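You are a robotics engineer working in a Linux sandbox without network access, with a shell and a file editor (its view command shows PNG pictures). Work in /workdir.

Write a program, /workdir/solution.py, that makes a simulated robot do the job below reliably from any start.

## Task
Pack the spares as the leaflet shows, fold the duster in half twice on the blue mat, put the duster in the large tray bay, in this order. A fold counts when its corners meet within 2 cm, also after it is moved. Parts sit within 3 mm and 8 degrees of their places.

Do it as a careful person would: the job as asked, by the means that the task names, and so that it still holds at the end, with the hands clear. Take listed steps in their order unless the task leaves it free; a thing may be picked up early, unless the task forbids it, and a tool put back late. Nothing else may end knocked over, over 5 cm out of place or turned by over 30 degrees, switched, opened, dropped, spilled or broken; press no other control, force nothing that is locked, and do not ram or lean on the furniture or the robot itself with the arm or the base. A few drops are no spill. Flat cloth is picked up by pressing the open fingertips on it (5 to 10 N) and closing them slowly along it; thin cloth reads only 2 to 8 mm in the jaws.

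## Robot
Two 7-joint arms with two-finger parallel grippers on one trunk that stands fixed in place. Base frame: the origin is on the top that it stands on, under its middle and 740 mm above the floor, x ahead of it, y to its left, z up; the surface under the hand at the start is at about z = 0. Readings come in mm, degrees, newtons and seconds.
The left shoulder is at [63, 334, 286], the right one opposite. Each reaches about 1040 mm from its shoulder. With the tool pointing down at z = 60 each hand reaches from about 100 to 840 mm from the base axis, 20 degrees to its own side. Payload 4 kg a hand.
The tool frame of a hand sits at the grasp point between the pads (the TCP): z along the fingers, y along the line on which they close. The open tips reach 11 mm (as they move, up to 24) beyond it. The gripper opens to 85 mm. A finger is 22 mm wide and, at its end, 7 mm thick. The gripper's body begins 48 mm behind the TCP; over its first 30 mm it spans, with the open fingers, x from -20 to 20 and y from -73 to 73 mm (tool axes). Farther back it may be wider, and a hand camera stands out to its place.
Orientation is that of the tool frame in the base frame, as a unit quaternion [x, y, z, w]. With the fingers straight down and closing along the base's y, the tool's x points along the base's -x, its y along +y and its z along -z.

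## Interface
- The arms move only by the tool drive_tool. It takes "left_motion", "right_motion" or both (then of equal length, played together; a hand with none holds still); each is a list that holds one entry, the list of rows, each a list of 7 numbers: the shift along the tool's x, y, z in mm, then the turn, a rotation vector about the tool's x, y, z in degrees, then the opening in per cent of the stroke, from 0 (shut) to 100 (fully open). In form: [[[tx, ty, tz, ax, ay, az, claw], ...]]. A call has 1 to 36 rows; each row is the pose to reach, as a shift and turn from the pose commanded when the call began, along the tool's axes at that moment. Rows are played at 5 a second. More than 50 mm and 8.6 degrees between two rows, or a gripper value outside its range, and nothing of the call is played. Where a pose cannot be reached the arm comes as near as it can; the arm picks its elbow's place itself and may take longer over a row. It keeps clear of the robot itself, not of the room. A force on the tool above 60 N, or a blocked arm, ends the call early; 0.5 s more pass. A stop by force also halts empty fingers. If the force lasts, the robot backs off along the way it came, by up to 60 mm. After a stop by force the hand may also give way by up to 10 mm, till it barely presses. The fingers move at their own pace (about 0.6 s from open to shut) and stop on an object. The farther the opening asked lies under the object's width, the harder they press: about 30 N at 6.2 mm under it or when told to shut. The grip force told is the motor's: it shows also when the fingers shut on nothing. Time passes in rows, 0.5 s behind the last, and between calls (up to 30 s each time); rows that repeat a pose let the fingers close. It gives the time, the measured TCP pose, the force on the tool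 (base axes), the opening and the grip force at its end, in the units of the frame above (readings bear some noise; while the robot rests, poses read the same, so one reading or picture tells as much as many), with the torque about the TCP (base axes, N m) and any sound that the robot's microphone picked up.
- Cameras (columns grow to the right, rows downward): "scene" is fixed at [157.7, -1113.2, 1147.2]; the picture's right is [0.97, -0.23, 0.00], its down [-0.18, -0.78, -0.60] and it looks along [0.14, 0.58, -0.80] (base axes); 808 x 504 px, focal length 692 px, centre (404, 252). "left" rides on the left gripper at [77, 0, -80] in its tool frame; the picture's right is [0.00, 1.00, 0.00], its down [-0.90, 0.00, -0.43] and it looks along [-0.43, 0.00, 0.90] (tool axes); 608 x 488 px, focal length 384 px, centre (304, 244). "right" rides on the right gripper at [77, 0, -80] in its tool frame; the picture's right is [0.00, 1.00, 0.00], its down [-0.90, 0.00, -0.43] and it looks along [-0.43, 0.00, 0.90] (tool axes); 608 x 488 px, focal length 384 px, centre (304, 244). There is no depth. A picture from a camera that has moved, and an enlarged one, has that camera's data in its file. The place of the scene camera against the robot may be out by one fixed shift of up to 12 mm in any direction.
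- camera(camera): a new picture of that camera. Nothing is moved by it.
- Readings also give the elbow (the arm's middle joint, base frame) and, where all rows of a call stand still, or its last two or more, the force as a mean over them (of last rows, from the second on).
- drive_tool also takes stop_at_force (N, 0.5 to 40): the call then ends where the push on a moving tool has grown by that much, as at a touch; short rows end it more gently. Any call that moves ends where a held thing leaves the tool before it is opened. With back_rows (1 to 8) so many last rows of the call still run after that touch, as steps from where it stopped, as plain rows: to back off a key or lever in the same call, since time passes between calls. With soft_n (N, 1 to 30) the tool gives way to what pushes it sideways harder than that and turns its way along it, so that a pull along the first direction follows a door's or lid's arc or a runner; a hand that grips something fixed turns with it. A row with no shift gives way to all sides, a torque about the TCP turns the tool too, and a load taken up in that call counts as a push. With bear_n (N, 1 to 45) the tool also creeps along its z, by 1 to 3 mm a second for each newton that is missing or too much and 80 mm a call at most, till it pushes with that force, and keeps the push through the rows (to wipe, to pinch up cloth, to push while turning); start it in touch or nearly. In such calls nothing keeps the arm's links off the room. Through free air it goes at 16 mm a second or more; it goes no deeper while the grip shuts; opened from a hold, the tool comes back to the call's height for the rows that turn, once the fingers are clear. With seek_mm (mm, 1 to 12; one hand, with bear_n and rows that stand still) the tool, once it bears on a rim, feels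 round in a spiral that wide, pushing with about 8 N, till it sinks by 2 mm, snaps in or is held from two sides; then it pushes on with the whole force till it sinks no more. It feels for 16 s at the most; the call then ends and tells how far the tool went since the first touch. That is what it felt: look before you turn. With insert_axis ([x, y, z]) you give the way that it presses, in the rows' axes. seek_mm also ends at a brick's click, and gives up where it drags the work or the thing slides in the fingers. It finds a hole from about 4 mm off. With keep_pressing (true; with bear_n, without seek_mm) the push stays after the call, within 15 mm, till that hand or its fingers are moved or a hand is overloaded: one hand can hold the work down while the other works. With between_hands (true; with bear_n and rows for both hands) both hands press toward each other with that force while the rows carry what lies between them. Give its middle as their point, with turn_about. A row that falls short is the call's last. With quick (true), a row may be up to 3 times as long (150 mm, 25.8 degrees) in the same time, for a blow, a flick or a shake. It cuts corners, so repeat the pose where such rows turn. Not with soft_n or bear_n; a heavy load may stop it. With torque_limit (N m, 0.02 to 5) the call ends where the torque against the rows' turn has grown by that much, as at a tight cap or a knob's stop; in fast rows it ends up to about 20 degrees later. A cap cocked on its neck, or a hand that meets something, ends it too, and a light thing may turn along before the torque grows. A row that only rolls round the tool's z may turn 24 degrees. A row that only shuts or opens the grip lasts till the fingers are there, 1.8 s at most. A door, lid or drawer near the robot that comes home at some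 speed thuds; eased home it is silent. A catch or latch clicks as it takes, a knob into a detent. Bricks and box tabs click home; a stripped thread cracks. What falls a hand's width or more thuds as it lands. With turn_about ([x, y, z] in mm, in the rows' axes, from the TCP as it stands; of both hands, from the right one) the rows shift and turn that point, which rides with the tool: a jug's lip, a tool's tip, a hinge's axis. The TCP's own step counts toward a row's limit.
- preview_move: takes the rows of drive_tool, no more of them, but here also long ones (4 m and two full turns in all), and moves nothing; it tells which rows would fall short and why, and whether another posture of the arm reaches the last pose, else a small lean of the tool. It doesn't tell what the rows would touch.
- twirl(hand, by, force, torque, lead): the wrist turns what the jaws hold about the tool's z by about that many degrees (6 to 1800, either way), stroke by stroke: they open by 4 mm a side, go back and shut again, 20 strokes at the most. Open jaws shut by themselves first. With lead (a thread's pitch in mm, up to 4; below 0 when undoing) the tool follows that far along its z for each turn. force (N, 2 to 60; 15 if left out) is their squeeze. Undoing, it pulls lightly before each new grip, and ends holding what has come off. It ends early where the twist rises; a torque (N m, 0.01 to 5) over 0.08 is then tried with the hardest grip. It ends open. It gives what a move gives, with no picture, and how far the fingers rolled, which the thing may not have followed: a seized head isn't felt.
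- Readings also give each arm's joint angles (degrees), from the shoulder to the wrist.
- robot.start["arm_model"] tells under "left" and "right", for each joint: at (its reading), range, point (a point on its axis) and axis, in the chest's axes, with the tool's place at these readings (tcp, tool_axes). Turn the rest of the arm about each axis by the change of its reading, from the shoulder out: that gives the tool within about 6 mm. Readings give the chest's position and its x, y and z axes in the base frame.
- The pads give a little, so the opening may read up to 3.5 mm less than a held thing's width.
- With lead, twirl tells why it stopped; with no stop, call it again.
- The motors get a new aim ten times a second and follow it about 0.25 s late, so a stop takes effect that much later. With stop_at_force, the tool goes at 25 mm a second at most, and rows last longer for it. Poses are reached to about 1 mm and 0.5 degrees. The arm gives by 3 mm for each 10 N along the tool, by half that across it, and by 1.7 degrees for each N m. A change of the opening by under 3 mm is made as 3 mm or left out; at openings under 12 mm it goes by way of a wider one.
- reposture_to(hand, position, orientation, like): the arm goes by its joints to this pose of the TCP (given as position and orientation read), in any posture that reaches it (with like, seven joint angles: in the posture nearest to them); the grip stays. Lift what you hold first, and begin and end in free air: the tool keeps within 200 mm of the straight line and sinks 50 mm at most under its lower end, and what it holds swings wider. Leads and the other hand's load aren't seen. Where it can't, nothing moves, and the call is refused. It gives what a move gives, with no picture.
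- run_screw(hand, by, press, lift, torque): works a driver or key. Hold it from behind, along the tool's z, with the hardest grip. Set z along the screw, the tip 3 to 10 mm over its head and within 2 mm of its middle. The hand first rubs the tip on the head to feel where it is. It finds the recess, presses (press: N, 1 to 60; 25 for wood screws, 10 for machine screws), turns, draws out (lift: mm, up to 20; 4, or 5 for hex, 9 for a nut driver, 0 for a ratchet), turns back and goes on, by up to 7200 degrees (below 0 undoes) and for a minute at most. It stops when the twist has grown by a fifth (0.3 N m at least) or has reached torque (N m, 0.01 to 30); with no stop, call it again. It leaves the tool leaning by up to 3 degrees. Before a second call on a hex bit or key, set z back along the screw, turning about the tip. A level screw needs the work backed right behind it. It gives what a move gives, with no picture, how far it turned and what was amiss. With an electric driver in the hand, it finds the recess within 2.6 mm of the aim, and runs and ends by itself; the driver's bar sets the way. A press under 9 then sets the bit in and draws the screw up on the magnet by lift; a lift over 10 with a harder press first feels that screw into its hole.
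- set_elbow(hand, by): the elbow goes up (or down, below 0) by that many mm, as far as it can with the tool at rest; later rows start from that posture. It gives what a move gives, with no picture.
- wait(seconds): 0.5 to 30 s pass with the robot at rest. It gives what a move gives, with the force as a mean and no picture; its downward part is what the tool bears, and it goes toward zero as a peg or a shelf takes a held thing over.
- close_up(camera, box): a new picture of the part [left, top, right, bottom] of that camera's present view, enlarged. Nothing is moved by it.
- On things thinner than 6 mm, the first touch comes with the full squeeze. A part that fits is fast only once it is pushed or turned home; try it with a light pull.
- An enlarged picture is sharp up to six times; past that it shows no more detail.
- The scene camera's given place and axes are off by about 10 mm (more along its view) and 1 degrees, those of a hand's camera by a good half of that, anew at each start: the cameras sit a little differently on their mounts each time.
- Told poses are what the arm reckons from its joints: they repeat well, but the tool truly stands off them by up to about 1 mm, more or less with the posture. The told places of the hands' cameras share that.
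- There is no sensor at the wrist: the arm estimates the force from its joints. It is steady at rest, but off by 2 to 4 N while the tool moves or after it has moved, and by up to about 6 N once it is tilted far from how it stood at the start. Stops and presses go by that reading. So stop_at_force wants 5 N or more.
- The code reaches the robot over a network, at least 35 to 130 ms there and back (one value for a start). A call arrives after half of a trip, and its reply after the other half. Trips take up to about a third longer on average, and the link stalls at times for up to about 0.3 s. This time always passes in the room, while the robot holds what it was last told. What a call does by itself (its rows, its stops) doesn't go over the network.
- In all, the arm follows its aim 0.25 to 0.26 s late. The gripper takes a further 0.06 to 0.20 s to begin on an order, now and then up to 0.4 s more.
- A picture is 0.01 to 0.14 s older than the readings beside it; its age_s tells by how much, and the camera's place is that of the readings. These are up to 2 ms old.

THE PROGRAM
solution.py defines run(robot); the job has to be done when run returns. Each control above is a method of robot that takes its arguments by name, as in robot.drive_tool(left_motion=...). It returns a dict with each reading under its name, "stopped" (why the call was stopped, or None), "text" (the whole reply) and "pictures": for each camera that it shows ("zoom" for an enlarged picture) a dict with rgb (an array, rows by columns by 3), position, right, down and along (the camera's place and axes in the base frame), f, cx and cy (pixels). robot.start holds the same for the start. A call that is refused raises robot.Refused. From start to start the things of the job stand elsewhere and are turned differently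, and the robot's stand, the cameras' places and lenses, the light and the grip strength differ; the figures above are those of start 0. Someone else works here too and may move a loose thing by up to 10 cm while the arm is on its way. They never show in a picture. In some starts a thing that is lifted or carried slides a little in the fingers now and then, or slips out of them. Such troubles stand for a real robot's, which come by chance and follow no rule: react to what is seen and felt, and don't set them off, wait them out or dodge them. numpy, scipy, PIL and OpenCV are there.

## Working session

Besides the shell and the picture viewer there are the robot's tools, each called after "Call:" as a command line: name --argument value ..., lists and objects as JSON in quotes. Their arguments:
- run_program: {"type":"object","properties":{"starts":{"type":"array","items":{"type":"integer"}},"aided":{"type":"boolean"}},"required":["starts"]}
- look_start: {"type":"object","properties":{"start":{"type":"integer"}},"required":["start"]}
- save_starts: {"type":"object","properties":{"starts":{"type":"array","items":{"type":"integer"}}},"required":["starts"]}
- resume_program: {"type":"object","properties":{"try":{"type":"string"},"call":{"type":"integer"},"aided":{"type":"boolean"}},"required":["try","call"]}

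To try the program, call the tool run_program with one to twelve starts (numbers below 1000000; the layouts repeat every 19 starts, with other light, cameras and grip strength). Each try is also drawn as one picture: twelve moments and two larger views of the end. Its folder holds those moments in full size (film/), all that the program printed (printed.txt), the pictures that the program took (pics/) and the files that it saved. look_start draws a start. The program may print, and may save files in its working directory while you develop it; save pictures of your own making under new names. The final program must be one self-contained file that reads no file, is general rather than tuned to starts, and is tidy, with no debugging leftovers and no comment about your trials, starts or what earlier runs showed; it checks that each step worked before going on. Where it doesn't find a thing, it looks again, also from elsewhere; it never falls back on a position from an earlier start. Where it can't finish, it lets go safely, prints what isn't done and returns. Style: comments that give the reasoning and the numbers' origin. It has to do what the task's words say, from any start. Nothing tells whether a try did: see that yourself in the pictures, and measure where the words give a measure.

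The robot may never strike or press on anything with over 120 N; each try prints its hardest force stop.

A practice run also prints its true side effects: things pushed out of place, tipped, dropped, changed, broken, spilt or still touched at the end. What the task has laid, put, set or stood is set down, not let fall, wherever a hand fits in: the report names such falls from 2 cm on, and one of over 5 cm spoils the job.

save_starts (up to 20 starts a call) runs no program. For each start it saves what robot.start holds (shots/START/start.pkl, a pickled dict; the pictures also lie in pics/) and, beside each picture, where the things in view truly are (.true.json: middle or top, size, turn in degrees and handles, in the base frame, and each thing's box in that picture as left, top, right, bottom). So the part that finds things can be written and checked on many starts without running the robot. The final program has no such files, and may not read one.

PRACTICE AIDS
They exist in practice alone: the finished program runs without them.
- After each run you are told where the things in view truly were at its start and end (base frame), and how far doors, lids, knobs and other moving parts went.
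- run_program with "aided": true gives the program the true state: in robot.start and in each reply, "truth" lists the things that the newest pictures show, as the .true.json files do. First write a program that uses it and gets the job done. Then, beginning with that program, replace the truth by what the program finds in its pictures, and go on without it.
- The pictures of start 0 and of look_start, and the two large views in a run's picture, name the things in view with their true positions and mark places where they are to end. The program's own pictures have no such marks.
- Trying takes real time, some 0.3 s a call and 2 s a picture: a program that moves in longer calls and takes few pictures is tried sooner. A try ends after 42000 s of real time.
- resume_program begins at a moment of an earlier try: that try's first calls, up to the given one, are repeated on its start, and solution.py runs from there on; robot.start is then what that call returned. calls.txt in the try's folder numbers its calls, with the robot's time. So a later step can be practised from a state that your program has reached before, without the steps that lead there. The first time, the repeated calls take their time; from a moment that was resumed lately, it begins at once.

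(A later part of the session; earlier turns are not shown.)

Call:
run_program --starts '[20,21,22,23,24,25,26,27]' --aided true

```text
start 20: the program ran to its end; ended at 508 s after 227 calls; force stops 0; side effects: sp duster is still touched; picture: runs/175_start20/film.png
truly, at the start (base frame, mm): spares tray middle [354.0, -403.0, 12.0], turned -45.0 degrees; red wire nozzle middle [577.0, -396.0, 23.0], turned -83.0 degrees; yellow wire nozzle middle [415.0, -602.0, 23.0], turned -61.0 degrees; green wire nozzle middle [588.0, -547.0, 23.0], turned -43.0 degrees; spare sensor middle [564.0, -450.0, 23.0], turned -37.0 degrees; oil dropper middle [628.0, -462.0, 37.0], turned -27.0 degrees; grease pot middle [480.0, -595.0, 16.0], turned -67.0 degrees; test wire spool middle [499.0, -496.0, 17.0], turned -12.0 degrees; fuse pack middle [359.0, -629.0, 16.0], turned -25.0 degrees; duster middle [148.0, -157.0, 23.0], its own corners [[51.0, -182.0, 16.0], [137.0, -205.0, 5.0], [158.0, -205.0, 18.0], [185.0, -83.0, 4.0]], 24% lying open; blue mat top [124.0, -166.0, 3.0], turned -45.0 degrees; large tray bay top [309.0, -448.0, 4.0], turned -45.0 degrees; leaflet middle [586.0, -112.0, 133.0], turned -34.0 degrees
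truly, at the end (base frame, mm): spares tray middle [354.0, -403.0, 12.0], turned -45.0 degrees; red wire nozzle middle [577.0, -396.0, 23.0], turned -83.0 degrees; yellow wire nozzle middle [415.0, -602.0, 23.0], turned -61.0 degrees; green wire nozzle middle [588.0, -547.0, 23.0], turned -43.0 degrees; spare sensor middle [564.0, -450.0, 23.0], turned -37.0 degrees; oil dropper middle [628.0, -462.0, 37.0], turned -27.0 degrees; grease pot middle [480.0, -595.0, 16.0], turned -67.0 degrees; test wire spool middle [499.0, -496.0, 17.0], turned -12.0 degrees; fuse pack middle [359.0, -629.0, 16.0], turned -25.0 degrees; duster middle [131.0, -55.0, 110.0], its own corners [[160.0, 19.0, 4.0], [129.0, -23.0, 195.0], [78.0, -26.0, 223.0], [155.0, 29.0, 4.0]], 13% lying open; blue mat top [124.0, -166.0, 3.0], turned -45.0 degrees; large tray bay top [309.0, -448.0, 4.0], turned -45.0 degrees

start 21: the program ran to its end; ended at 510 s after 218 calls; force stops 0; side effects: none; picture: runs/175_start21/film.png
truly, at the start (base frame, mm): spares tray middle [389.0, -438.0, 12.0], turned -45.0 degrees; red wire nozzle middle [576.0, -645.0, 23.0], turned -29.0 degrees; yellow wire nozzle middle [417.0, -675.0, 23.0], turned -8.0 degrees; green wire nozzle middle [534.0, -682.0, 23.0], turned -29.0 degrees; spare sensor middle [573.0, -487.0, 23.0], turned -34.0 degrees; oil dropper middle [662.0, -529.0, 37.0], turned -29.0 degrees; grease pot middle [477.0, -666.0, 16.0], turned -54.0 degrees; test wire spool middle [530.0, -533.0, 17.0], turned -51.0 degrees; fuse pack middle [505.0, -614.0, 16.0], turned -10.0 degrees; duster middle [184.0, -192.0, 23.0], its own corners [[86.0, -217.0, 16.0], [173.0, -241.0, 5.0], [193.0, -240.0, 18.0], [220.0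, -118.0, 4.0]], 24% lying open; blue mat top [159.0, -202.0, 3.0], turned -45.0 degrees; large tray bay top [344.0, -483.0, 4.0], turned -45.0 degrees; leaflet middle [563.0, -163.0, 133.0], turned -52.0 degrees
truly, at the end (base frame, mm): spares tray middle [389.0, -438.0, 12.0], turned -45.0 degrees; red wire nozzle middle [576.0, -645.0, 23.0], turned -29.0 degrees; yellow wire nozzle middle [417.0, -675.0, 23.0], turned -8.0 degrees; green wire nozzle middle [534.0, -682.0, 23.0], turned -29.0 degrees; spare sensor middle [573.0, -487.0, 23.0], turned -34.0 degrees; oil dropper middle [662.0, -529.0, 37.0], turned -29.0 degrees; grease pot middle [477.0, -666.0, 16.0], turned -54.0 degrees; test wire spool middle [530.0, -533.0, 17.0], turned -51.0 degrees; fuse pack middle [505.0, -614.0, 16.0], turned -10.0 degrees; duster middle [207.0, -108.0, 13.0], its own corners [[195.0, -1.0, 11.0], [252.0, -128.0, 29.0], [178.0, -40.0, 6.0], [182.0, 1.0, 4.0]], 30% lying open; blue mat top [159.0, -202.0, 3.0], turned -45.0 degrees; large tray bay top [344.0, -483.0, 4.0], turned -45.0 degrees; leaflet middle [564.0, -163.0, 133.0], turned -52.0 degrees

start 22: the program ran to its end; ended at 375 s after 176 calls; force stops 0; side effects: none; picture: runs/175_start22/film.png
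truly, at the start (base frame, mm): spares tray middle [389.0, -438.0, 12.0], turned -45.0 degrees; red wire nozzle middle [581.0, -627.0, 23.0], turned -62.0 degrees; yellow wire nozzle middle [387.0, -651.0, 23.0], turned -61.0 degrees; green wire nozzle middle [572.0, -583.0, 23.0], turned -32.0 degrees; spare sensor middle [640.0, -463.0, 23.0], turned -20.0 degrees; oil dropper middle [648.0, -558.0, 37.0], turned -32.0 degrees; grease pot middle [454.0, -704.0, 16.0], turned -15.0 degrees; test wire spool middle [543.0, -535.0, 17.0], turned -78.0 degrees; fuse pack middle [472.0, -638.0, 16.0], turned -56.0 degrees; duster middle [184.0, -192.0, 23.0], its own corners [[86.0, -217.0, 16.0], [173.0, -241.0, 5.0], [193.0, -240.0, 18.0], [220.0, -118.0, 4.0]], 24% lying open; blue mat top [159.0, -201.0, 3.0], turned -45.0 degrees; large tray bay top [344.0, -483.0, 4.0], turned -45.0 degrees; leaflet middle [614.0, -139.0, 133.0], turned -54.0 degrees
truly, at the end (base frame, mm): spares tray middle [389.0, -438.0, 12.0], turned -45.0 degrees; red wire nozzle middle [581.0, -627.0, 23.0], turned -62.0 degrees; yellow wire nozzle middle [387.0, -651.0, 23.0], turned -61.0 degrees; green wire nozzle middle [572.0, -583.0, 23.0], turned -32.0 degrees; spare sensor middle [640.0, -463.0, 23.0], turned -20.0 degrees; oil dropper middle [648.0, -558.0, 37.0], turned -32.0 degrees; grease pot middle [454.0, -704.0, 16.0], turned -15.0 degrees; test wire spool middle [543.0, -535.0, 17.0], turned -78.0 degrees; fuse pack middle [472.0, -638.0, 16.0], turned -56.0 degrees; duster middle [188.0, -98.0, 12.0], its own corners [[189.0, -7.0, 10.0], [203.0, -72.0, 15.0], [171.0, 5.0, 10.0], [188.0, -6.0, 8.0]], 27% lying open; blue mat top [159.0, -201.0, 3.0], turned -45.0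 degrees; large tray bay top [344.0, -483.0, 4.0], turned -45.0 degrees; leaflet middle [614.0, -139.0, 133.0], turned -54.0 degrees

start 23: the program ran to its end; ended at 698 s after 323 calls; force stops 0; side effects: none; picture: runs/175_start23/film.png
truly, at the start (base frame, mm): spares tray middle [354.0, -403.0, 12.0], turned -45.0 degrees; red wire nozzle middle [575.0, -557.0, 23.0], turned -39.0 degrees; yellow wire nozzle middle [421.0, -592.0, 23.0], turned -28.0 degrees; green wire nozzle middle [384.0, -618.0, 23.0], turned -31.0 degrees; spare sensor middle [600.0, -440.0, 23.0], turned -41.0 degrees; oil dropper middle [596.0, -509.0, 37.0], turned -61.0 degrees; grease pot middle [436.0, -653.0, 16.0], turned -19.0 degrees; test wire spool middle [504.0, -490.0, 17.0], turned -46.0 degrees; fuse pack middle [447.0, -523.0, 16.0], turned -40.0 degrees; duster middle [148.0, -157.0, 23.0], its own corners [[51.0, -182.0, 16.0], [137.0, -205.0, 5.0], [158.0, -205.0, 18.0], [185.0, -83.0, 4.0]], 24% lying open; blue mat top [124.0, -166.0, 3.0], turned -45.0 degrees; large tray bay top [309.0, -448.0, 4.0], turned -45.0 degrees; leaflet middle [580.0, -166.0, 133.0], turned -54.0 degrees
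truly, at the end (base frame, mm): spares tray middle [354.0, -403.0, 12.0], turned -45.0 degrees; red wire nozzle middle [575.0, -557.0, 23.0], turned -39.0 degrees; yellow wire nozzle middle [421.0, -592.0, 23.0], turned -28.0 degrees; green wire nozzle middle [384.0, -618.0, 23.0], turned -31.0 degrees; spare sensor middle [600.0, -440.0, 23.0], turned -41.0 degrees; oil dropper middle [596.0, -509.0, 37.0], turned -61.0 degrees; grease pot middle [436.0, -653.0, 16.0], turned -19.0 degrees; test wire spool middle [504.0, -490.0, 17.0], turned -46.0 degrees; fuse pack middle [447.0, -523.0, 16.0], turned -40.0 degrees; duster middle [170.0, -47.0, 11.0], its own corners [[298.0, -42.0, 1.0], [164.0, 0.0, 6.0], [114.0, 54.0, 4.0], [114.0, 44.0, 22.0]], 37% lying open; blue mat top [124.0, -166.0, 3.0], turned -45.0 degrees; large tray bay top [309.0, -448.0, 4.0], turned -45.0 degrees; leaflet middle [580.0, -166.0, 133.0], turned -54.0 degrees

start 24: the program ran to its end; ended at 389 s after 178 calls; force stops 0; side effects: none; picture: runs/175_start24/film.png
truly, at the start (base frame, mm): spares tray middle [389.0, -438.0, 12.0], turned -45.0 degrees; red wire nozzle middle [598.0, -587.0, 23.0], turned -48.0 degrees; yellow wire nozzle middle [369.0, -655.0, 23.0], turned -57.0 degrees; green wire nozzle middle [518.0, -644.0, 23.0], turned -29.0 degrees; spare sensor middle [605.0, -453.0, 23.0], turned -54.0 degrees; oil dropper middle [685.0, -488.0, 37.0], turned -17.0 degrees; grease pot middle [466.0, -682.0, 16.0], turned -34.0 degrees; test wire spool middle [532.0, -559.0, 17.0], turned -41.0 degrees; fuse pack middle [566.0, -499.0, 16.0], turned -11.0 degrees; duster middle [184.0, -192.0, 23.0], its own corners [[86.0, -217.0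, 16.0], [173.0, -241.0, 5.0], [193.0, -240.0, 18.0], [220.0, -118.0, 4.0]], 24% lying open; blue mat top [159.0, -202.0, 3.0], turned -45.0 degrees; large tray bay top [344.0, -483.0, 4.0], turned -45.0 degrees; leaflet middle [588.0, -138.0, 133.0], turned -33.0 degrees
truly, at the end (base frame, mm): spares tray middle [389.0, -438.0, 12.0], turned -45.0 degrees; red wire nozzle middle [598.0, -587.0, 23.0], turned -48.0 degrees; yellow wire nozzle middle [369.0, -655.0, 23.0], turned -57.0 degrees; green wire nozzle middle [518.0, -644.0, 23.0], turned -29.0 degrees; spare sensor middle [605.0, -453.0, 23.0], turned -54.0 degrees; oil dropper middle [685.0, -488.0, 37.0], turned -17.0 degrees; grease pot middle [466.0, -682.0, 16.0], turned -34.0 degrees; test wire spool middle [532.0, -559.0, 17.0], turned -41.0 degrees; fuse pack middle [566.0, -499.0, 16.0], turned -11.0 degrees; duster middle [347.0, -496.0, 8.0], its own corners [[363.0, -404.0, 5.0], [323.0, -402.0, 13.0], [322.0, -407.0, 10.0], [327.0, -411.0, 5.0]], 28% lying open; blue mat top [159.0, -202.0, 3.0], turned -45.0 degrees; large tray bay top [344.0, -483.0, 4.0], turned -45.0 degrees; leaflet middle [595.0, -132.0, 133.0], turned -35.0 degrees

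start 25: the program ran to its end; ended at 435 s after 193 calls; force stops 0; side effects: none; picture: runs/175_start25/film.png
truly, at the start (base frame, mm): spares tray middle [389.0, -438.0, 12.0], turned -45.0 degrees; red wire nozzle middle [615.0, -475.0, 23.0], turned -31.0 degrees; yellow wire nozzle middle [413.0, -666.0, 23.0], turned -77.0 degrees; green wire nozzle middle [561.0, -465.0, 23.0], turned -75.0 degrees; spare sensor middle [615.0, -416.0, 23.0], turned -34.0 degrees; oil dropper middle [577.0, -654.0, 37.0], turned -20.0 degrees; grease pot middle [475.0, -702.0, 16.0], turned -46.0 degrees; test wire spool middle [552.0, -526.0, 17.0], turned -35.0 degrees; fuse pack middle [452.0, -638.0, 16.0], turned -69.0 degrees; duster middle [184.0, -192.0, 23.0], its own corners [[86.0, -217.0, 16.0], [173.0, -241.0, 5.0], [193.0, -240.0, 18.0], [220.0, -118.0, 4.0]], 24% lying open; blue mat top [159.0, -202.0, 3.0], turned -45.0 degrees; large tray bay top [344.0, -483.0, 4.0], turned -45.0 degrees; leaflet middle [606.0, -135.0, 133.0], turned -55.0 degrees
truly, at the end (base frame, mm): spares tray middle [389.0, -438.0, 12.0], turned -45.0 degrees; red wire nozzle middle [615.0, -475.0, 23.0], turned -31.0 degrees; yellow wire nozzle middle [413.0, -666.0, 23.0], turned -77.0 degrees; green wire nozzle middle [561.0, -465.0, 23.0], turned -75.0 degrees; spare sensor middle [615.0, -416.0, 23.0], turned -34.0 degrees; oil dropper middle [577.0, -654.0, 37.0], turned -20.0 degrees; grease pot middle [475.0, -702.0, 16.0], turned -46.0 degrees; test wire spool middle [552.0, -526.0, 17.0], turned -35.0 degrees; fuse pack middle [452.0, -638.0, 16.0], turned -69.0 degrees; duster middle [370.0, -507.0, 18.0], its own corners [[300.0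, -479.0, 5.0], [334.0, -462.0, 5.0], [343.0, -473.0, 10.0], [265.0, -512.0, 5.0]], 23% lying open; blue mat top [159.0, -202.0, 3.0], turned -45.0 degrees; large tray bay top [344.0, -483.0, 4.0], turned -45.0 degrees; leaflet middle [606.0, -135.0, 133.0], turned -55.0 degrees

start 26: the program ran to its end; ended at 808 s after 351 calls; force stops 0; side effects: sp duster is still touched; picture: runs/175_start26/film.png
truly, at the start (base frame, mm): spares tray middle [354.0, -403.0, 12.0], turned -45.0 degrees; red wire nozzle middle [575.0, -561.0, 23.0], turned -18.0 degrees; yellow wire nozzle middle [359.0, -650.0, 23.0], turned -48.0 degrees; green wire nozzle middle [539.0, -516.0, 23.0], turned -22.0 degrees; spare sensor middle [570.0, -323.0, 23.0], turned -23.0 degrees; oil dropper middle [484.0, -583.0, 37.0], turned -52.0 degrees; grease pot middle [453.0, -638.0, 16.0], turned -64.0 degrees; test wire spool middle [504.0, -468.0, 17.0], turned -46.0 degrees; fuse pack middle [433.0, -551.0, 16.0], turned -58.0 degrees; duster middle [148.0, -157.0, 23.0], its own corners [[51.0, -182.0, 16.0], [137.0, -205.0, 5.0], [158.0, -205.0, 18.0], [185.0, -83.0, 4.0]], 24% lying open; blue mat top [124.0, -166.0, 3.0], turned -45.0 degrees; large tray bay top [309.0, -448.0, 4.0], turned -45.0 degrees; leaflet middle [614.0, -134.0, 133.0], turned -49.0 degrees
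truly, at the end (base frame, mm): spares tray middle [354.0, -403.0, 12.0], turned -45.0 degrees; red wire nozzle middle [575.0, -561.0, 23.0], turned -18.0 degrees; yellow wire nozzle middle [359.0, -650.0, 23.0], turned -48.0 degrees; green wire nozzle middle [539.0, -516.0, 23.0], turned -22.0 degrees; spare sensor middle [570.0, -323.0, 23.0], turned -23.0 degrees; oil dropper middle [484.0, -583.0, 37.0], turned -52.0 degrees; grease pot middle [453.0, -638.0, 16.0], turned -64.0 degrees; test wire spool middle [504.0, -468.0, 17.0], turned -46.0 degrees; fuse pack middle [433.0, -551.0, 16.0], turned -58.0 degrees; duster middle [132.0, -57.0, 112.0], its own corners [[114.0, -15.0, 186.0], [95.0, -8.0, 212.0], [154.0, 24.0, 4.0], [164.0, 13.0, 4.0]], 14% lying open; blue mat top [124.0, -166.0, 3.0], turned -45.0 degrees; large tray bay top [309.0, -448.0, 4.0], turned -45.0 degrees

start 27: the program ran to its end; ended at 428 s after 186 calls; force stops 0; side effects: none; picture: runs/175_start27/film.png
truly, at the start (base frame, mm): spares tray middle [389.0, -438.0, 12.0], turned -45.0 degrees; red wire nozzle middle [523.0, -565.0, 23.0], turned -50.0 degrees; yellow wire nozzle middle [429.0, -642.0, 23.0], turned -41.0 degrees; green wire nozzle middle [532.0, -613.0, 23.0], turned -33.0 degrees; spare sensor middle [596.0, -472.0, 23.0], turned -55.0 degrees; oil dropper middle [643.0, -579.0, 37.0], turned -14.0 degrees; grease pot middle [455.0, -700.0, 16.0], turned -74.0 degrees; test wire spool middle [551.0, -527.0, 17.0], turned -66.0 degrees; fuse pack middle [458.0, -602.0, 16.0], turned -45.0 degrees; duster middle [184.0, -192.0, 23.0], its own corners [[86.0, -217.0, 16.0], [173.0, -241.0, 5.0], [193.0, -240.0, 18.0], [220.0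, -118.0, 4.0]], 24% lying open; blue mat top [159.0, -202.0, 3.0], turned -45.0 degrees; large tray bay top [344.0, -483.0, 4.0], turned -45.0 degrees; leaflet middle [577.0, -136.0, 133.0], turned -48.0 degrees
truly, at the end (base frame, mm): spares tray middle [389.0, -438.0, 12.0], turned -45.0 degrees; red wire nozzle middle [523.0, -565.0, 23.0], turned -50.0 degrees; yellow wire nozzle middle [429.0, -642.0, 23.0], turned -41.0 degrees; green wire nozzle middle [532.0, -613.0, 23.0], turned -33.0 degrees; spare sensor middle [596.0, -472.0, 23.0], turned -55.0 degrees; oil dropper middle [643.0, -579.0, 37.0], turned -14.0 degrees; grease pot middle [455.0, -700.0, 16.0], turned -74.0 degrees; test wire spool middle [551.0, -527.0, 17.0], turned -66.0 degrees; fuse pack middle [458.0, -602.0, 16.0], turned -45.0 degrees; duster middle [223.0, -119.0, 13.0], its own corners [[365.0, -139.0, 7.0], [214.0, -55.0, 30.0], [195.0, -10.0, 5.0], [197.0, -22.0, 4.0]], 34% lying open; blue mat top [159.0, -202.0, 3.0], turned -45.0 degrees; large tray bay top [344.0, -483.0, 4.0], turned -45.0 degrees; leaflet middle [577.0, -136.0, 133.0], turned -48.0 degrees
```

```bash
cd /workdir && for s in 20 21 22 23; do echo == $s; cat runs/175_start$s/printed.txt | tail -3; grep -v "flat?\| pair\|pinched\| held\|taut\|cannot" runs/175_start$s/log.txt | cut -c1-150; done
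```

```text
== 20
[14] calibrated right [ 0.4 -5.8 -3.5 -0.   0.   0.4] 23 0.16 [ 354.3 -400.7    0. ] -45.13
[27] calibrated left [-0.3 -5.5 -3.3  0.1 -0.4  0.6] 228 0.11 [ 121.6 -165.9    0. ] -44.98
[30]  truth -39,-61,16 38,-17,5 53,-2,18 -14,103,4 |167 0.24
[31]  drag left [ 2.7 61.1] 56.77
[41]  truth -106,71,4 80,89,11 -10,106,9 -141,118,6 |223 0.34
[41]  tail [ 65.  105.9] 71.48 0
[56]  truth -38,47,4 116,193,15 -21,111,11 -158,118,13 |284 0.4
[62]  truth -61,87,10 114,188,15 -17,110,14 -157,119,10 |279 0.4
[68]  truth -58,17,4 109,193,23 -15,49,12 -147,101,4 |273 0.4
[86]  truth -92,-78,4 170,-68,13 147,188,25 -86,188,4 |362 0.9
[103]  truth -94,-57,4 181,-56,14 171,203,19 -77,212,1 |373 0.93
[108]   rolled 8.06 -94,-57,4 181,-56,14 171,203,19 -87,215,1 |382
[113]   rolled 8.77 -94,-56,4 181,-56,14 171,203,19 -87,215,1 |382
[115]  truth -94,-56,4 181,-56,14 171,203,19 -87,215,1 |382 0.95
[132]  truth -102,-56,4 174,-57,15 164,194,17 -92,208,2 |375 0.92
[137]   rolled 10.31 -102,-56,4 174,-57,15 164,194,17 -94,215,1 |382
[139]  truth -102,-56,4 174,-57,15 164,194,17 -94,215,1 |382 0.94
[153]  truth -101,-47,4 175,-37,15 162,214,14 -95,222,1 |374 0.91
[170]  truth -112,-80,4 141,-70,29 162,181,18 -108,192,4 |378 0.94
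[170]  FLAT 387 141,-70,29 162,181,18 -108,192,4 -112,-80,4 |378
[186]  truth -104,158,4 156,130,4 164,161,21 -104,157,6 |268 0.49
[186]  measure [279.7 142.7 265.7 126.7] [7.3 7.  4.4 1.2] 5.36 True 156,130,4 164,161,21 -104,157,6 -104,158,4 |268
[191]   rolled 7.27 156,130,4 166,163,16 -104,157,6 -104,158,4 |270
[196]   rolled 6.97 156,130,4 166,163,16 -106,159,6 -104,158,4 |272
[198]  truth -104,158,4 156,130,4 166,163,16 -106,159,6 |272 0.49
[198]  measure [280.2 143.1 264.7 126.4] [7.3 6.5 4.2 1.4] 6.9 True 156,130,4 166,163,16 -106,159,6 -104,158,4 |272
[200]   corner 0 [162.  161.1] [160.1 162.3] 156,130,4 166,163,16 -106,159,6 -104,158,4 |272
[202]   corner 1 [-106.3  156.7] [-106.7  156.3] 156,130,4 166,163,16 -106,159,6 -104,158,4 |272
[202]  shift 2.34
[209]   taken 16.54 2.7 133,137,4 122,161,34 -106,159,6 -104,158,4 |239
[211]   !! left hand out of reach, approached as far as the arm can: row 22 (row 22: the arm would meet the robot's body; short by 4.0 mm and 0.0 degr
[213]   !! left hand out of reach, approached as far as the arm can: row 2 (row 2: the arm would meet the robot's body; short by 7.0 mm and 2.0 degree
[213]   !! short ('l', [36.0, -36.0, -60.0])
[215]   turned -46,140,25 -103,146,11 -106,157,6 -104,158,4 |65
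[217]   corner 1 [-63.5 138.6] [-107.2  155.3] -111,111,89 -88,69,114 -106,157,6 -104,158,4 |142
[220]   !! left F [-1.  -1.3 17.7]
[223]   rolled 25.15 -133,164,75 -133,116,99 -116,164,4 -104,158,4 |108
[225]  truth -104,158,4 -106,111,195 -142,73,222 -116,161,4 |237 0.12
[225]  measure [144.2  77.7 251.1 154.4] [27.8 13.5  2.6 44.5] 43.11 False -106,111,195 -142,73,222 -116,161,4 -104,158,4 |237
[227]  truth -104,158,4 -96,106,195 -130,68,223 -114,161,4 |239 0.13
[227]  measure [153.7  76.4 232.7 138.6] [26.6 15.8  2.6 33.5] 44.46 False -96,106,195 -130,68,223 -114,161,4 -104,158,4 |239
[227]  STOWED False False
== 21
[14] calibrated right [ 0.2 -2.6  0.8 -0.5  0.5 -0.6] 23 0.14 [ 389.2 -437.     0. ] -45.13
[27] calibrated left [ 4.4 -0.2  5.1  0.1 -0.1 -0. ] 246 0.09 [ 156.1 -200.4    0. ] -45.04
[30]  truth -38,-61,16 41,-17,5 54,-2,18 -13,103,4 |167 0.24
[31]  drag left [ 3.  58.4] 55.67
[41]  truth -77,55,5 72,97,9 -17,99,4 -155,117,7 |228 0.37
[41]  tail [49.6 96.3] 157.95 0
[56]  truth -50,55,11 155,211,20 -21,33,4 -159,130,14 |324 0.44
[62]  truth -48,96,6 154,212,19 -21,33,4 -151,131,13 |316 0.48
[79]  truth 147,75,4 124,241,16 -87,207,15 -55,-54,18 |345 0.65
[97]  truth 169,-74,6 -100,-64,4 -88,208,1 156,202,7 |381 0.93
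[103]   !! left F [-12.1   5.6  -1.2] right F [11.3 -6.2  0.8]
[104]   !! left F [-23.7  10.   -2.8] right F [ 21.5 -11.2   1.5]
[117]  truth 160,185,4 126,-51,4 -121,-37,4 -92,219,3 |358 0.87
[131]   !! left hand out of reach, approached as far as the arm can: row 7 (row 7: the arm would meet the other arm; short by 10.0 mm and 0.0 degrees)
[135]  truth 182,190,4 160,-64,4 -92,-66,4 -92,191,4 |374 0.92
[137]  truth 182,190,4 160,-64,4 -92,-66,4 -92,191,4 |374 0.92
[155]  truth 161,211,2 160,-53,4 -113,-57,4 -107,209,1 |383 0.98
[160]   rolled 8.93 161,211,2 160,-53,4 -113,-58,4 -107,209,1 |384
[162]  truth 161,211,2 160,-53,4 -113,-58,4 -107,209,1 |384 0.98
[162]  FLAT 384 160,-53,4 161,211,2 -107,209,1 -113,-58,4 |384
[178]  truth 161,169,4 173,114,12 -98,130,10 -109,151,4 |284 0.5
[178]  measure [281.8 121.4 274.7 137.3] [6.4 2.  2.4 2.4] 5.91 True 173,114,12 161,169,4 -109,151,4 -98,130,10 |284
[183]   rolled 6.41 171,112,8 161,172,4 -109,151,4 -98,130,11 |282
[188]   rolled 2.03 171,121,16 152,183,5 -119,163,4 -98,129,7 |293
[190]  truth 152,183,5 171,121,16 -98,129,7 -119,163,4 |293 0.51
[190]  measure [275.1 122.4 286.6 139.7] [2.2 0.3 0.8 8.2] 12.28 True 171,121,16 152,183,5 -119,163,4 -98,129,7 |293
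[192]   corner 0 [150.1 178.6] [148.6 180.1] 171,121,16 152,183,5 -119,163,4 -98,129,7 |293
[194]   corner 1 [-121.3  160.9] [-119.7  163.2] 171,121,16 152,183,5 -119,163,4 -98,129,7 |293
[194]  shift -0.45
[201]   taken 14.7 8.6 121,118,4 143,154,4 -119,163,4 -98,129,8 |262
[207]   turned 17,118,30 -112,168,16 -124,161,4 -98,129,6 |149
[209]   corner 1 [-114.9  165.7] [-126.3  158.5] 17,118,30 -112,168,16 -124,161,4 -98,129,6 |149
[214]   rolled 8.95 17,119,29 -114,168,11 -124,161,4 -98,129,6 |149
[216]  truth -114,168,11 17,119,29 -98,129,6 -124,161,4 |149 0.3
[216]  measure [184.1 155.3 142.3 123.4] [ 2.1 17.2  0.4  2.9] 10.76 True 17,119,29 -114,168,11 -124,161,4 -98,129,6 |149
[218]  truth -114,168,11 17,119,29 -98,129,6 -124,161,4 |149 0.3
[218]  measure [181.6 152.8 142.8 129.2] [ 6.1 15.5  0.3  3.6] 10.51 True 17,119,29 -114,168,11 -124,161,4 -98,129,6 |149
[218]  STOWED False False
== 22
[14] calibrated right [ 1.6 -2.2 -3.7 -0.   0.4  0.7] 23 0.19 [ 389.4 -438.1    0. ] -45.52
[27] calibrated left [ 4.4  2.6 -0.4 -0.1 -0.1 -0.2] 239 0.13 [ 161.9 -201.8    0. ] -45.02
[30]  truth -43,-64,16 36,-20,5 49,-5,18 -18,100,4 |167 0.24
[31]  drag left [ 3.2 58. ] 55.34
[38]   !! left hand out of reach, approached as far as the arm can: row 13 (row 13: joint 6 at its end (1 is at the shoulder); short by 4.0 mm and 2.0
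[41]  truth -71,71,9 69,128,8 -22,117,4 -141,114,14 |210 0.26
[41]  tail [ 47.2 135.3] 94.97 0
[54]  truth -71,69,6 74,136,5 -22,117,4 -147,107,6 |223 0.28
[72]  truth -50,49,29 121,224,21 -30,21,17 -98,112,12 |253 0.43
[78]  truth -49,83,5 121,217,26 -30,21,17 -100,113,12 |247 0.46
[95]  truth -6,52,4 118,206,33 -113,211,1 -43,-52,5 |305 0.59
[113]  truth 167,-59,4 -97,-57,4 -93,206,20 160,215,1 |374 0.97
[118]   rolled 8.6 167,-59,4 -97,-56,4 -99,218,13 160,215,1 |384
[120]  truth 167,-59,4 -97,-56,4 -99,218,13 160,215,1 |384 0.97
[120]  FLAT 263 167,-59,4 160,215,1 -99,218,13 -97,-56,4 |384
[136]  truth 160,156,4 -59,119,18 -106,153,14 156,158,5 |266 0.48
[136]  measure [264.7 134.4 271.3 134.4] [4.5 7.9 0.8 0.7] 7.53 True 160,156,4 156,158,5 -106,153,14 -59,119,18 |266
[141]   rolled 4.52 160,156,4 160,158,5 -106,153,14 -59,119,18 |266
[146]   rolled 7.85 160,156,4 160,158,5 -109,156,12 -59,124,14 |270
[148]  truth 160,156,4 -59,124,14 -109,156,12 160,158,5 |270 0.49
[148]  measure [270.6 136.2 268.8 134.3] [3.9 7.4 2.  1. ] 7.15 True 160,156,4 160,158,5 -109,156,12 -59,124,14 |270
[150]   corner 0 [161.  159.5] [160.5 160.6] 160,156,4 160,158,5 -109,156,12 -59,124,14 |270
[152]   corner 1 [-106.8  157. ] [-107.6  156.5] 160,156,4 160,158,5 -109,156,12 -59,124,14 |270
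[152]  shift 1.29
[159]   taken 15.85 7.2 130,155,7 127,156,10 -109,156,12 -59,124,15 |240
[165]   turned -115,155,17 -117,157,15 -140,153,10 -61,119,15 |85
[167]   corner 1 [-113.9  155.4] [-138.7  152.3] -115,155,17 -117,157,15 -140,153,10 -61,119,15 |85
[172]   rolled 5.31 -119,157,10 -120,157,8 -140,153,10 -63,121,15 |84
[174]  truth -119,157,10 -63,121,15 -140,153,10 -120,157,8 |84 0.27
[174]  measure [162.6 137.4 128.3 139.3] [14.7  6.7  3.3  3.6] 10.62 True -119,157,10 -120,157,8 -140,153,10 -63,121,15 |84
[176]  truth -119,157,10 -63,121,15 -140,153,10 -120,157,8 |84 0.27
[176]  measure [162.3 137.5 128.5 138.8] [14.7  6.5  3.5  3.4] 10.63 True -119,157,10 -120,157,8 -140,153,10 -63,121,15 |84
[176]  STOWED False False
== 23
[14] calibrated right [-1.4 -4.9  2.7  0.  -0.5 -0.1] 23 0.19 [ 354.4 -401.6    0. ] -45.11
[27] calibrated left [ -1.6   7.  -15.2   0.1   0.2  -0.3] 215 0.11 [ 122.3 -163.9    0. ] -44.98
[30]  truth -38,-63,16 39,-19,5 54,-4,18 -13,102,4 |167 0.24
[31]  drag left [ 3.7 58.4] 54.63
[41]  truth -62,66,20 76,138,8 -33,118,5 -156,165,4 |234 0.29
[41]  tail [ 56.5 146.5] 96.06 0
[56]  truth -49,61,17 131,208,1 -58,39,4 -139,169,4 |273 0.37
[62]  truth -43,100,5 131,210,1 -60,39,4 -139,169,4 |273 0.41
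[80]  truth 165,-43,4 148,225,20 -111,208,18 -106,-43,12 |374 0.95
[85]   rolled 10.45 165,-43,4 148,225,19 -114,207,18 -109,-53,10 |378
[87]  truth 165,-43,4 148,225,19 -114,207,18 -109,-53,10 |378 0.96
[87]  FLAT 184 165,-43,4 148,225,19 -114,207,18 -109,-53,10 |378
[103]  truth 175,155,5 167,152,23 -103,145,23 -100,155,8 |278 0.49
[103]  measure [275.7 137.5 273.9 129.9] [4.7 5.5 1.6 1.1] 4.66 True 175,155,5 167,152,23 -103,145,23 -100,155,8 |278
[108]   rolled 4.74 175,155,5 171,158,18 -103,145,23 -100,155,8 |278
[113]   rolled 5.5 175,155,5 171,160,17 -105,156,16 -100,155,9 |280
[115]  truth 175,155,5 171,160,17 -105,156,16 -100,155,9 |280 0.5
[115]  measure [279.7 138.3 272.2 132.2] [2.8 2.6 0.3 2.1] 4.26 True 175,155,5 171,160,17 -105,156,16 -100,155,9 |280
[117]   corner 0 [168. 157.] [171. 154.] 175,155,5 171,160,17 -105,156,16 -100,155,9 |280
[119]   corner 1 [-106.8  155.1] [-107.7  154.3] 175,155,5 171,160,17 -105,156,16 -100,155,9 |280
[119]  shift -2.07
[126]   taken 13.63 2 175,155,5 136,158,5 -105,156,17 -100,155,9 |280
[130]  truth 175,155,5 148,163,8 -105,156,17 -100,155,9 |280 0.5
[130]  measure [278.2 140.5 272.7 129.9] [8.2 3.2 1.9 1.3] 7.4 True 175,155,5 148,163,8 -105,156,17 -100,155,9 |280
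[132]   corner 0 [145.4 162.1] [171.5 153.7] 175,155,5 148,163,8 -105,156,17 -100,155,9 |280
[134]   corner 1 [-106.4  155.3] [-107.7  154.3] 175,155,5 148,163,8 -105,156,17 -100,155,9 |280
[134]  shift -24.79
[134]  REDO 280
[136]  truth 175,155,5 148,163,8 -105,156,17 -100,155,9 |280 0.5
[153]  truth 168,65,5 147,69,10 -125,46,19 -108,80,8 |294 0.53
[159]  truth 167,65,5 147,69,13 -60,67,16 -109,79,8 |277 0.51
[176]  truth 39,20,4 127,195,9 -9,-19,4 -108,210,11 |254 0.47
[182]  truth 23,47,4 131,196,1 9,26,4 -114,210,11 |245 0.43
[188]  truth 24,46,4 121,179,23 -7,-43,6 -121,199,11 |267 0.48
[189]  drag left [-8.4  0.6] 134.35
[199]  truth 107,53,9 60,138,15 -129,159,20 -26,78,4 |259 0.36
[199]  tail [93.4 71. ] 66.36 5
[214]  truth 160,195,1 80,177,5 -117,147,8 -14,34,8 |281 0.4
[220]  truth 162,196,1 81,178,4 -113,145,14 -2,77,5 |280 0.33
[226]  truth 157,169,4 82,175,4 -114,119,9 -18,6,4 |275 0.46
[244]  truth 158,-67,7 151,104,4 -96,187,14 -81,-73,9 |359 0.72
[260]  truth 170,-50,11 -91,-54,13 -100,215,3 139,201,20 |378 0.94
[265]   rolled 19.98 171,-47,10 -91,-54,13 -100,215,3 160,220,11 |377
[267]  truth 171,-47,10 -91,-54,13 -100,215,3 160,220,11 |377 0.96
[267]  FLAT 593 171,-47,10 160,220,11 -100,215,3 -91,-54,13 |377
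[283]  truth 175,151,6 -87,148,11 -95,157,20 165,156,17 |271 0.48
[283]  measure [278.7 134.2 276.4 136.9] [8.5 3.1 0.5 1.2] 5.8 True 175,151,6 165,156,17 -95,157,20 -87,148,11 |271
[288]   rolled 8.55 175,151,4 165,157,14 -95,157,20 -87,148,11 |271
[293]   rolled 3.11 175,151,5 165,157,14 -100,160,4 -85,145,9 |276
[295]  truth 175,151,5 -85,145,9 -100,160,4 165,157,14 |276 0.5
[295]  measure [280.8 135.8 276.1 134.9] [7.7 5.1 0.4 0.1] 5.57 True 175,151,5 165,157,14 -100,160,4 -85,145,9 |276
[297]   corner 0 [161.4 157.1] [172.  152.2] 175,151,5 165,157,14 -100,160,4 -85,145,9 |276
[299]   corner 1 [-102.7  158.4] [-100.8  159.8] 175,151,5 165,157,14 -100,160,4 -85,145,9 |276
[299]  shift -12.55
[306]   taken 6.72 5.2 175,151,9 141,127,28 -100,160,4 -86,146,9 |276
[312]   turned 44,204,1 -149,130,20 -158,148,4 -88,145,6 |211
[314]   corner 1 [-93.8 163.1] [-159.8  148.2] 44,204,1 -149,130,20 -158,148,4 -88,145,6 |211
[319]   rolled 6.37 38,210,1 -153,141,22 -160,148,4 -86,145,6 |208
[321]  truth 38,210,1 -86,145,6 -160,148,4 -153,141,22 |208 0.37
[321]  measure [241.  143.8 166.6 133.9] [26.5  5.3  6.1 13.3] 16.02 False 38,210,1 -153,141,22 -160,148,4 -86,145,6 |208
[323]  truth 38,210,1 -86,145,6 -160,148,4 -153,141,22 |208 0.37
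[323]  measure [241.6 143.9 166.5 134.3] [27.5  4.8  6.5 13.1] 15.36 True 38,210,1 -153,141,22 -160,148,4 -86,145,6 |208
[323]  STOWED False False
```

```bash
cd /workdir && for s in 24 25 26 27; do echo == $s; grep -v "flat?\| pair\|pinched\| held\|taut\|cannot\|calibrated\|measure\| tail\| drag" runs/175_start$s/log.txt | cut -c1-130; done
```

```text
== 24
[30]  truth -39,-65,16 39,-20,5 53,-5,18 -15,100,4 |167 0.24
[42]  truth -59,54,22 40,92,5 -25,133,8 -178,174,8 |233 0.3
[57]  truth -29,44,6 150,214,13 -27,33,4 -171,140,17 |330 0.43
[63]  truth -44,82,5 148,218,10 -26,32,4 -166,151,30 |322 0.44
[81]  truth 194,25,4 147,177,11 -112,203,14 -72,-48,20 |355 0.81
[98]  truth 160,-83,4 162,192,5 -111,177,20 -106,-82,20 |384 0.99
[98]  FLAT 228 160,-83,4 162,192,5 -111,177,20 -106,-82,20 |384
[114]  truth 170,156,6 169,157,8 -105,148,22 -102,158,4 |276 0.49
[119]   rolled 2.93 170,156,5 169,159,8 -105,148,22 -102,158,4 |276
[124]   rolled 5.61 170,156,5 169,159,8 -106,157,15 -102,158,4 |276
[126]  truth 170,156,5 169,159,8 -106,157,15 -102,158,4 |276 0.49
[128]   corner 0 [167.1 159.7] [168.3 157.5] 170,156,5 169,159,8 -106,157,15 -102,158,4 |276
[130]   corner 1 [-105.2  158.5] [-106.4  157.7] 170,156,5 169,159,8 -106,157,15 -102,158,4 |276
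[130]  shift -0.03
[137]   taken 14.98 2.9 140,150,4 136,146,6 -106,157,16 -102,158,4 |246
[143]   turned -51,159,17 -63,157,21 -111,158,12 -102,158,4 |60
[145]   corner 1 [-60.7 133.5] [-111.9  157.7] -51,159,17 -63,157,21 -111,158,12 -102,158,4 |60
[151]   rolled 27.35 -106,163,11 -114,160,11 -111,159,9 -102,158,4 |13
[153]  truth -106,163,11 -114,160,11 -111,159,9 -102,158,4 |13 0.27
[155]   corner 1 [-108.3  161.4] [-114.5  159. ] -106,163,11 -114,160,11 -111,159,9 -102,158,4 |13
[155]  APART left 6.61 7.66 -106,163,11 -114,160,11 -111,159,9 -102,158,4 |13
[157]  truth -106,163,11 -114,160,11 -111,159,9 -102,158,4 |13 0.27
[165]   taken 17 7.7 -121,159,11 -123,158,9 -116,157,7 -102,158,4 |22
[168]   gate 2.9 145,52,4 105,47,12 106,44,9 111,41,4 |41
[174]  truth 289,-1,5 259,-28,13 262,-32,10 268,-31,5 |41 0.28
[174]  STOWED True True
[176]  truth 289,-1,5 259,-28,13 262,-32,10 268,-31,5 |41 0.28
[178]  truth 289,-1,5 259,-28,13 262,-32,10 268,-31,5 |41 0.28
== 25
[30]  truth -39,-61,16 39,-16,5 53,-1,18 -14,104,4 |167 0.24
[41]  truth -94,67,4 70,79,8 -14,106,4 -158,120,11 |232 0.36
[56]  truth -56,40,4 120,220,19 -23,72,4 -159,127,10 |294 0.43
[62]  truth -65,91,7 120,217,21 -23,72,4 -156,128,12 |290 0.42
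[68]  truth -79,29,6 114,161,26 -24,11,4 -155,96,7 |278 0.43
[85]  truth -16,3,4 163,179,23 -8,24,4 -150,160,4 |314 0.45
[91]  truth -12,44,7 166,182,18 -8,24,4 -152,163,4 |318 0.43
[97]  truth -19,-3,4 166,178,19 -8,24,4 -152,162,4 |319 0.46
[114]  truth -102,211,16 161,222,4 166,-49,4 -100,-56,4 |381 0.95
[114]  FLAT 265 166,-49,4 161,222,4 -102,211,16 -100,-56,4 |381
[130]  truth -103,156,10 165,157,11 169,148,8 -97,139,4 |272 0.5
[135]   rolled 5.23 169,148,7 177,160,8 -99,163,20 -97,139,6 |276
[140]   rolled 7.04 169,148,7 177,160,8 -99,165,11 -97,141,4 |276
[142]  truth -99,165,11 177,160,8 169,148,7 -97,141,4 |276 0.51
[144]   corner 0 [174.5 157.1] [175.6 156.2] 169,148,7 177,160,8 -99,165,11 -97,141,4 |276
[146]   corner 1 [-97.7 164.2] [-99.8 162.4] 169,148,7 177,160,8 -99,165,11 -97,141,4 |276
[146]  shift 0.96
[153]   taken 15.63 3.6 139,142,16 137,143,29 -99,165,11 -97,141,4 |239
[159]   turned -80,154,27 -79,163,29 -99,165,16 -100,146,4 |37
[161]   corner 1 [-58.6 156.4] [-101.3  162. ] -80,154,27 -79,163,29 -99,165,16 -100,146,4 |37
[166]   rolled 21.17 -90,170,14 -85,169,13 -100,168,9 -99,146,4 |28
[168]  truth -100,168,9 -85,169,13 -90,170,14 -99,146,4 |28 0.26
[170]   corner 1 [-91.9 167. ] [-101.4  165.3] -90,170,14 -85,169,13 -100,168,9 -99,146,4 |28
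[170]  APART left 9.7 8.22 -90,170,14 -85,169,13 -100,168,9 -99,146,4 |28
[172]  truth -100,168,9 -85,169,13 -90,170,14 -99,146,4 |28 0.26
[180]   taken 17 9.4 -95,173,9 -88,172,11 -101,169,4 -100,146,4 |30
[183]   gate 2.9 165,17,6 157,29,4 155,32,4 87,10,5 |79
[189]  truth 298,-94,5 310,-58,5 324,-59,10 296,-142,5 |87 0.23
[189]  STOWED True True
[191]  truth 298,-94,5 310,-58,5 324,-59,10 296,-142,5 |87 0.23
[193]  truth 298,-94,5 310,-58,5 324,-59,10 296,-142,5 |87 0.23
== 26
[30]  truth -40,-62,16 37,-18,5 52,-3,18 -15,103,4 |167 0.24
[41]  truth -97,109,4 66,108,4 -39,116,4 -166,127,21 |233 0.28
[56]  truth -33,34,4 146,218,1 -35,85,4 -125,116,26 |291 0.42
[62]  truth -4,62,9 145,220,1 -18,83,4 -124,114,20 |289 0.37
[68]  truth -26,-4,10 146,206,1 -18,82,4 -125,113,10 |287 0.46
[85]  truth -106,-79,12 147,-63,4 147,190,11 -106,186,15 |369 0.91
[102]  truth -117,-57,7 155,-57,4 145,211,6 -101,213,12 |374 0.94
[119]  truth -104,-58,6 169,-55,4 158,213,6 -79,203,26 |377 0.92
[136]  truth -114,-81,4 154,-70,5 159,188,11 -101,186,22 |383 0.94
[136]  FLAT 312 154,-70,5 159,188,11 -101,186,22 -114,-81,4 |383
[152]  truth -116,145,8 157,130,19 164,138,26 -83,140,37 |280 0.49
[157]   rolled 9.77 160,145,15 166,142,15 -83,140,37 -116,145,8 |282
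[162]   rolled 7.2 160,145,15 166,142,15 -90,150,25 -115,145,6 |282
[164]  truth -115,145,6 160,145,15 166,142,15 -90,150,25 |282 0.5
[166]   corner 0 [162.2 139.8] [157.4 143.8] 160,145,15 166,142,15 -90,150,25 -115,145,6 |282
[168]   corner 1 [-93.9 145.3] [-115.9  142.6] 160,145,15 166,142,15 -90,150,25 -115,145,6 |282
[168]  shift 26.81
[168]  REDO 386
[170]  truth -115,145,6 160,145,15 166,142,15 -90,150,25 |282 0.5
[182]   !! right F [ 4.   7.3 12.3]
[187]  truth -117,64,12 155,54,19 165,48,12 -90,59,22 |283 0.5
[193]  truth -118,63,13 155,54,19 155,49,7 -38,53,22 |274 0.5
[199]  truth -144,56,10 117,125,19 116,122,8 -67,69,21 |270 0.5
[216]  truth -104,201,11 159,194,20 152,191,9 7,131,36 |264 0.5
[222]  truth -104,201,11 162,204,12 181,198,14 -1,161,16 |286 0.47
[224]  truth -104,201,11 162,204,12 181,198,14 -1,161,16 |286 0.47
[230]  truth -105,202,10 164,189,20 197,138,6 -1,161,15 |308 0.52
[232]  truth -105,202,10 164,189,20 197,138,6 -1,161,15 |308 0.52
[243]  truth 42,27,10 -34,118,27 -63,196,15 5,94,4 |199 0.32
[259]  truth 145,213,9 -62,70,19 -77,208,2 -16,0,12 |267 0.49
[265]  truth 144,214,8 -54,94,8 -77,208,2 -12,42,11 |232 0.41
[271]  truth 145,196,6 -54,93,4 -83,204,1 -14,-23,17 |271 0.52
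[288]  truth 159,-74,4 138,191,4 -112,192,4 -102,-73,24 |380 0.92
[293]   rolled 9.72 141,193,4 -112,192,4 -102,-73,24 159,-74,4 |380
[295]  truth 159,-74,4 141,193,4 -112,192,4 -102,-73,24 |380 0.92
[295]  FLAT 684 159,-74,4 141,193,4 -112,192,4 -102,-73,24 |380
[311]  truth 173,142,19 164,157,22 -104,157,4 -97,156,4 |278 0.5
[316]   rolled 9.76 176,152,6 164,162,4 -104,157,4 -97,156,4 |279
[321]   rolled 5.75 176,152,6 164,162,4 -104,157,4 -97,156,4 |280
[323]  truth 176,152,6 164,162,4 -104,157,4 -97,156,4 |280 0.5
[325]   corner 0 [163.  159.8] [174.2 151.1] 176,152,6 164,162,4 -104,157,4 -97,156,4 |280
[327]   corner 1 [-105.1  154.9] [-104.6  155.9] 176,152,6 164,162,4 -104,157,4 -97,156,4 |280
[327]  shift -11.58
[334]   taken 7.36 5.9 148,148,12 140,156,14 -104,157,4 -97,156,4 |253
[336]   !! left hand out of reach, approached as far as the arm can: row 22 (row 22: the arm would meet the robot's body; short by
[338]   !! left hand out of reach, approached as far as the arm can: row 1 (row 1: the arm would meet the robot's body; short by 5
[338]   !! short ('l', [40.0, -38.0, -60.0])
[340]   turned -46,150,22 -74,161,27 -104,157,4 -97,156,4 |61
[342]   corner 1 [-106.6  129.2] [-104.6  154.9] -106,91,84 -103,70,112 -104,157,4 -97,156,4 |139
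[347]   rolled 13.84 -141,149,75 -146,131,100 -109,162,4 -97,156,4 |110
[349]  truth -119,105,186 -136,98,213 -112,157,4 -97,156,4 |220 0.14
[351]  truth -113,101,186 -131,93,212 -112,157,4 -97,156,4 |220 0.14
[351]  STOWED False False
== 27
[30]  truth -39,-62,16 40,-18,5 53,-3,18 -14,103,4 |167 0.24
[41]  truth -79,73,4 73,82,7 -5,107,4 -183,138,19 |263 0.35
[56]  truth -44,40,4 154,198,19 -24,65,4 -179,145,4 |338 0.43
[62]  truth -40,81,10 151,201,23 -24,64,4 -174,144,4 |331 0.44
[68]  truth -51,37,4 151,202,22 -18,36,4 -176,145,5 |333 0.45
[82]   !! left hand out of reach, approached as far as the arm can: row 6 (row 6: the arm would meet the other arm; short by 16.0 
[82]   !! short ('l', [-1.0, -0.0, -30.0]) ('r', [-1.0, 0.0, -14.0])
[85]  truth -103,-64,4 146,-76,24 195,153,7 -54,185,7 |368 0.79
[87]  truth -103,-64,4 146,-76,24 195,153,7 -54,185,7 |368 0.79
[104]  truth -95,-52,4 162,-44,24 158,215,2 -83,163,6 |368 0.85
[106]  truth -95,-52,4 162,-44,24 158,215,2 -83,163,6 |368 0.85
[123]  truth 164,-62,4 151,202,23 -103,214,7 -104,-51,26 |384 0.96
[128]   rolled 9.65 164,-62,4 162,212,15 -103,214,7 -104,-51,26 |384
[130]  truth 164,-62,4 162,212,15 -103,214,7 -104,-51,26 |384 0.98
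[130]  FLAT 304 164,-62,4 162,212,15 -103,214,7 -104,-51,26 |384
[146]  truth 170,158,4 167,156,19 -104,158,11 -87,147,4 |274 0.48
[151]   rolled 8.32 170,158,4 169,158,18 -104,158,11 -87,147,4 |274
[156]   rolled 2.68 170,158,4 169,159,17 -106,161,5 -96,153,4 |276
[158]  truth 170,158,4 169,159,17 -106,161,5 -96,153,4 |276 0.5
[160]   corner 0 [166.6 156.8] [168.  156.4] 170,158,4 169,159,17 -106,161,5 -96,153,4 |276
[162]   corner 1 [-107.2  158.7] [-106.5  160.1] 170,158,4 169,159,17 -106,161,5 -96,153,4 |276
[162]  shift -2.16
[169]   taken 13.57 2.4 171,157,4 145,146,18 -106,161,5 -96,153,4 |277
[175]   turned 103,189,7 -72,138,35 -107,161,4 -97,153,4 |212
[177]   corner 1 [-78.1 127.6] [-107.4  160. ] 103,189,7 -72,138,35 -107,161,4 -97,153,4 |212
[182]   rolled 20.19 104,190,7 -63,143,30 -108,161,5 -98,154,4 |213
[184]  truth 104,190,7 -63,143,30 -108,161,5 -98,154,4 |213 0.34
[186]  truth 104,190,7 -63,143,30 -108,161,5 -98,154,4 |213 0.34
[186]  STOWED False False
```

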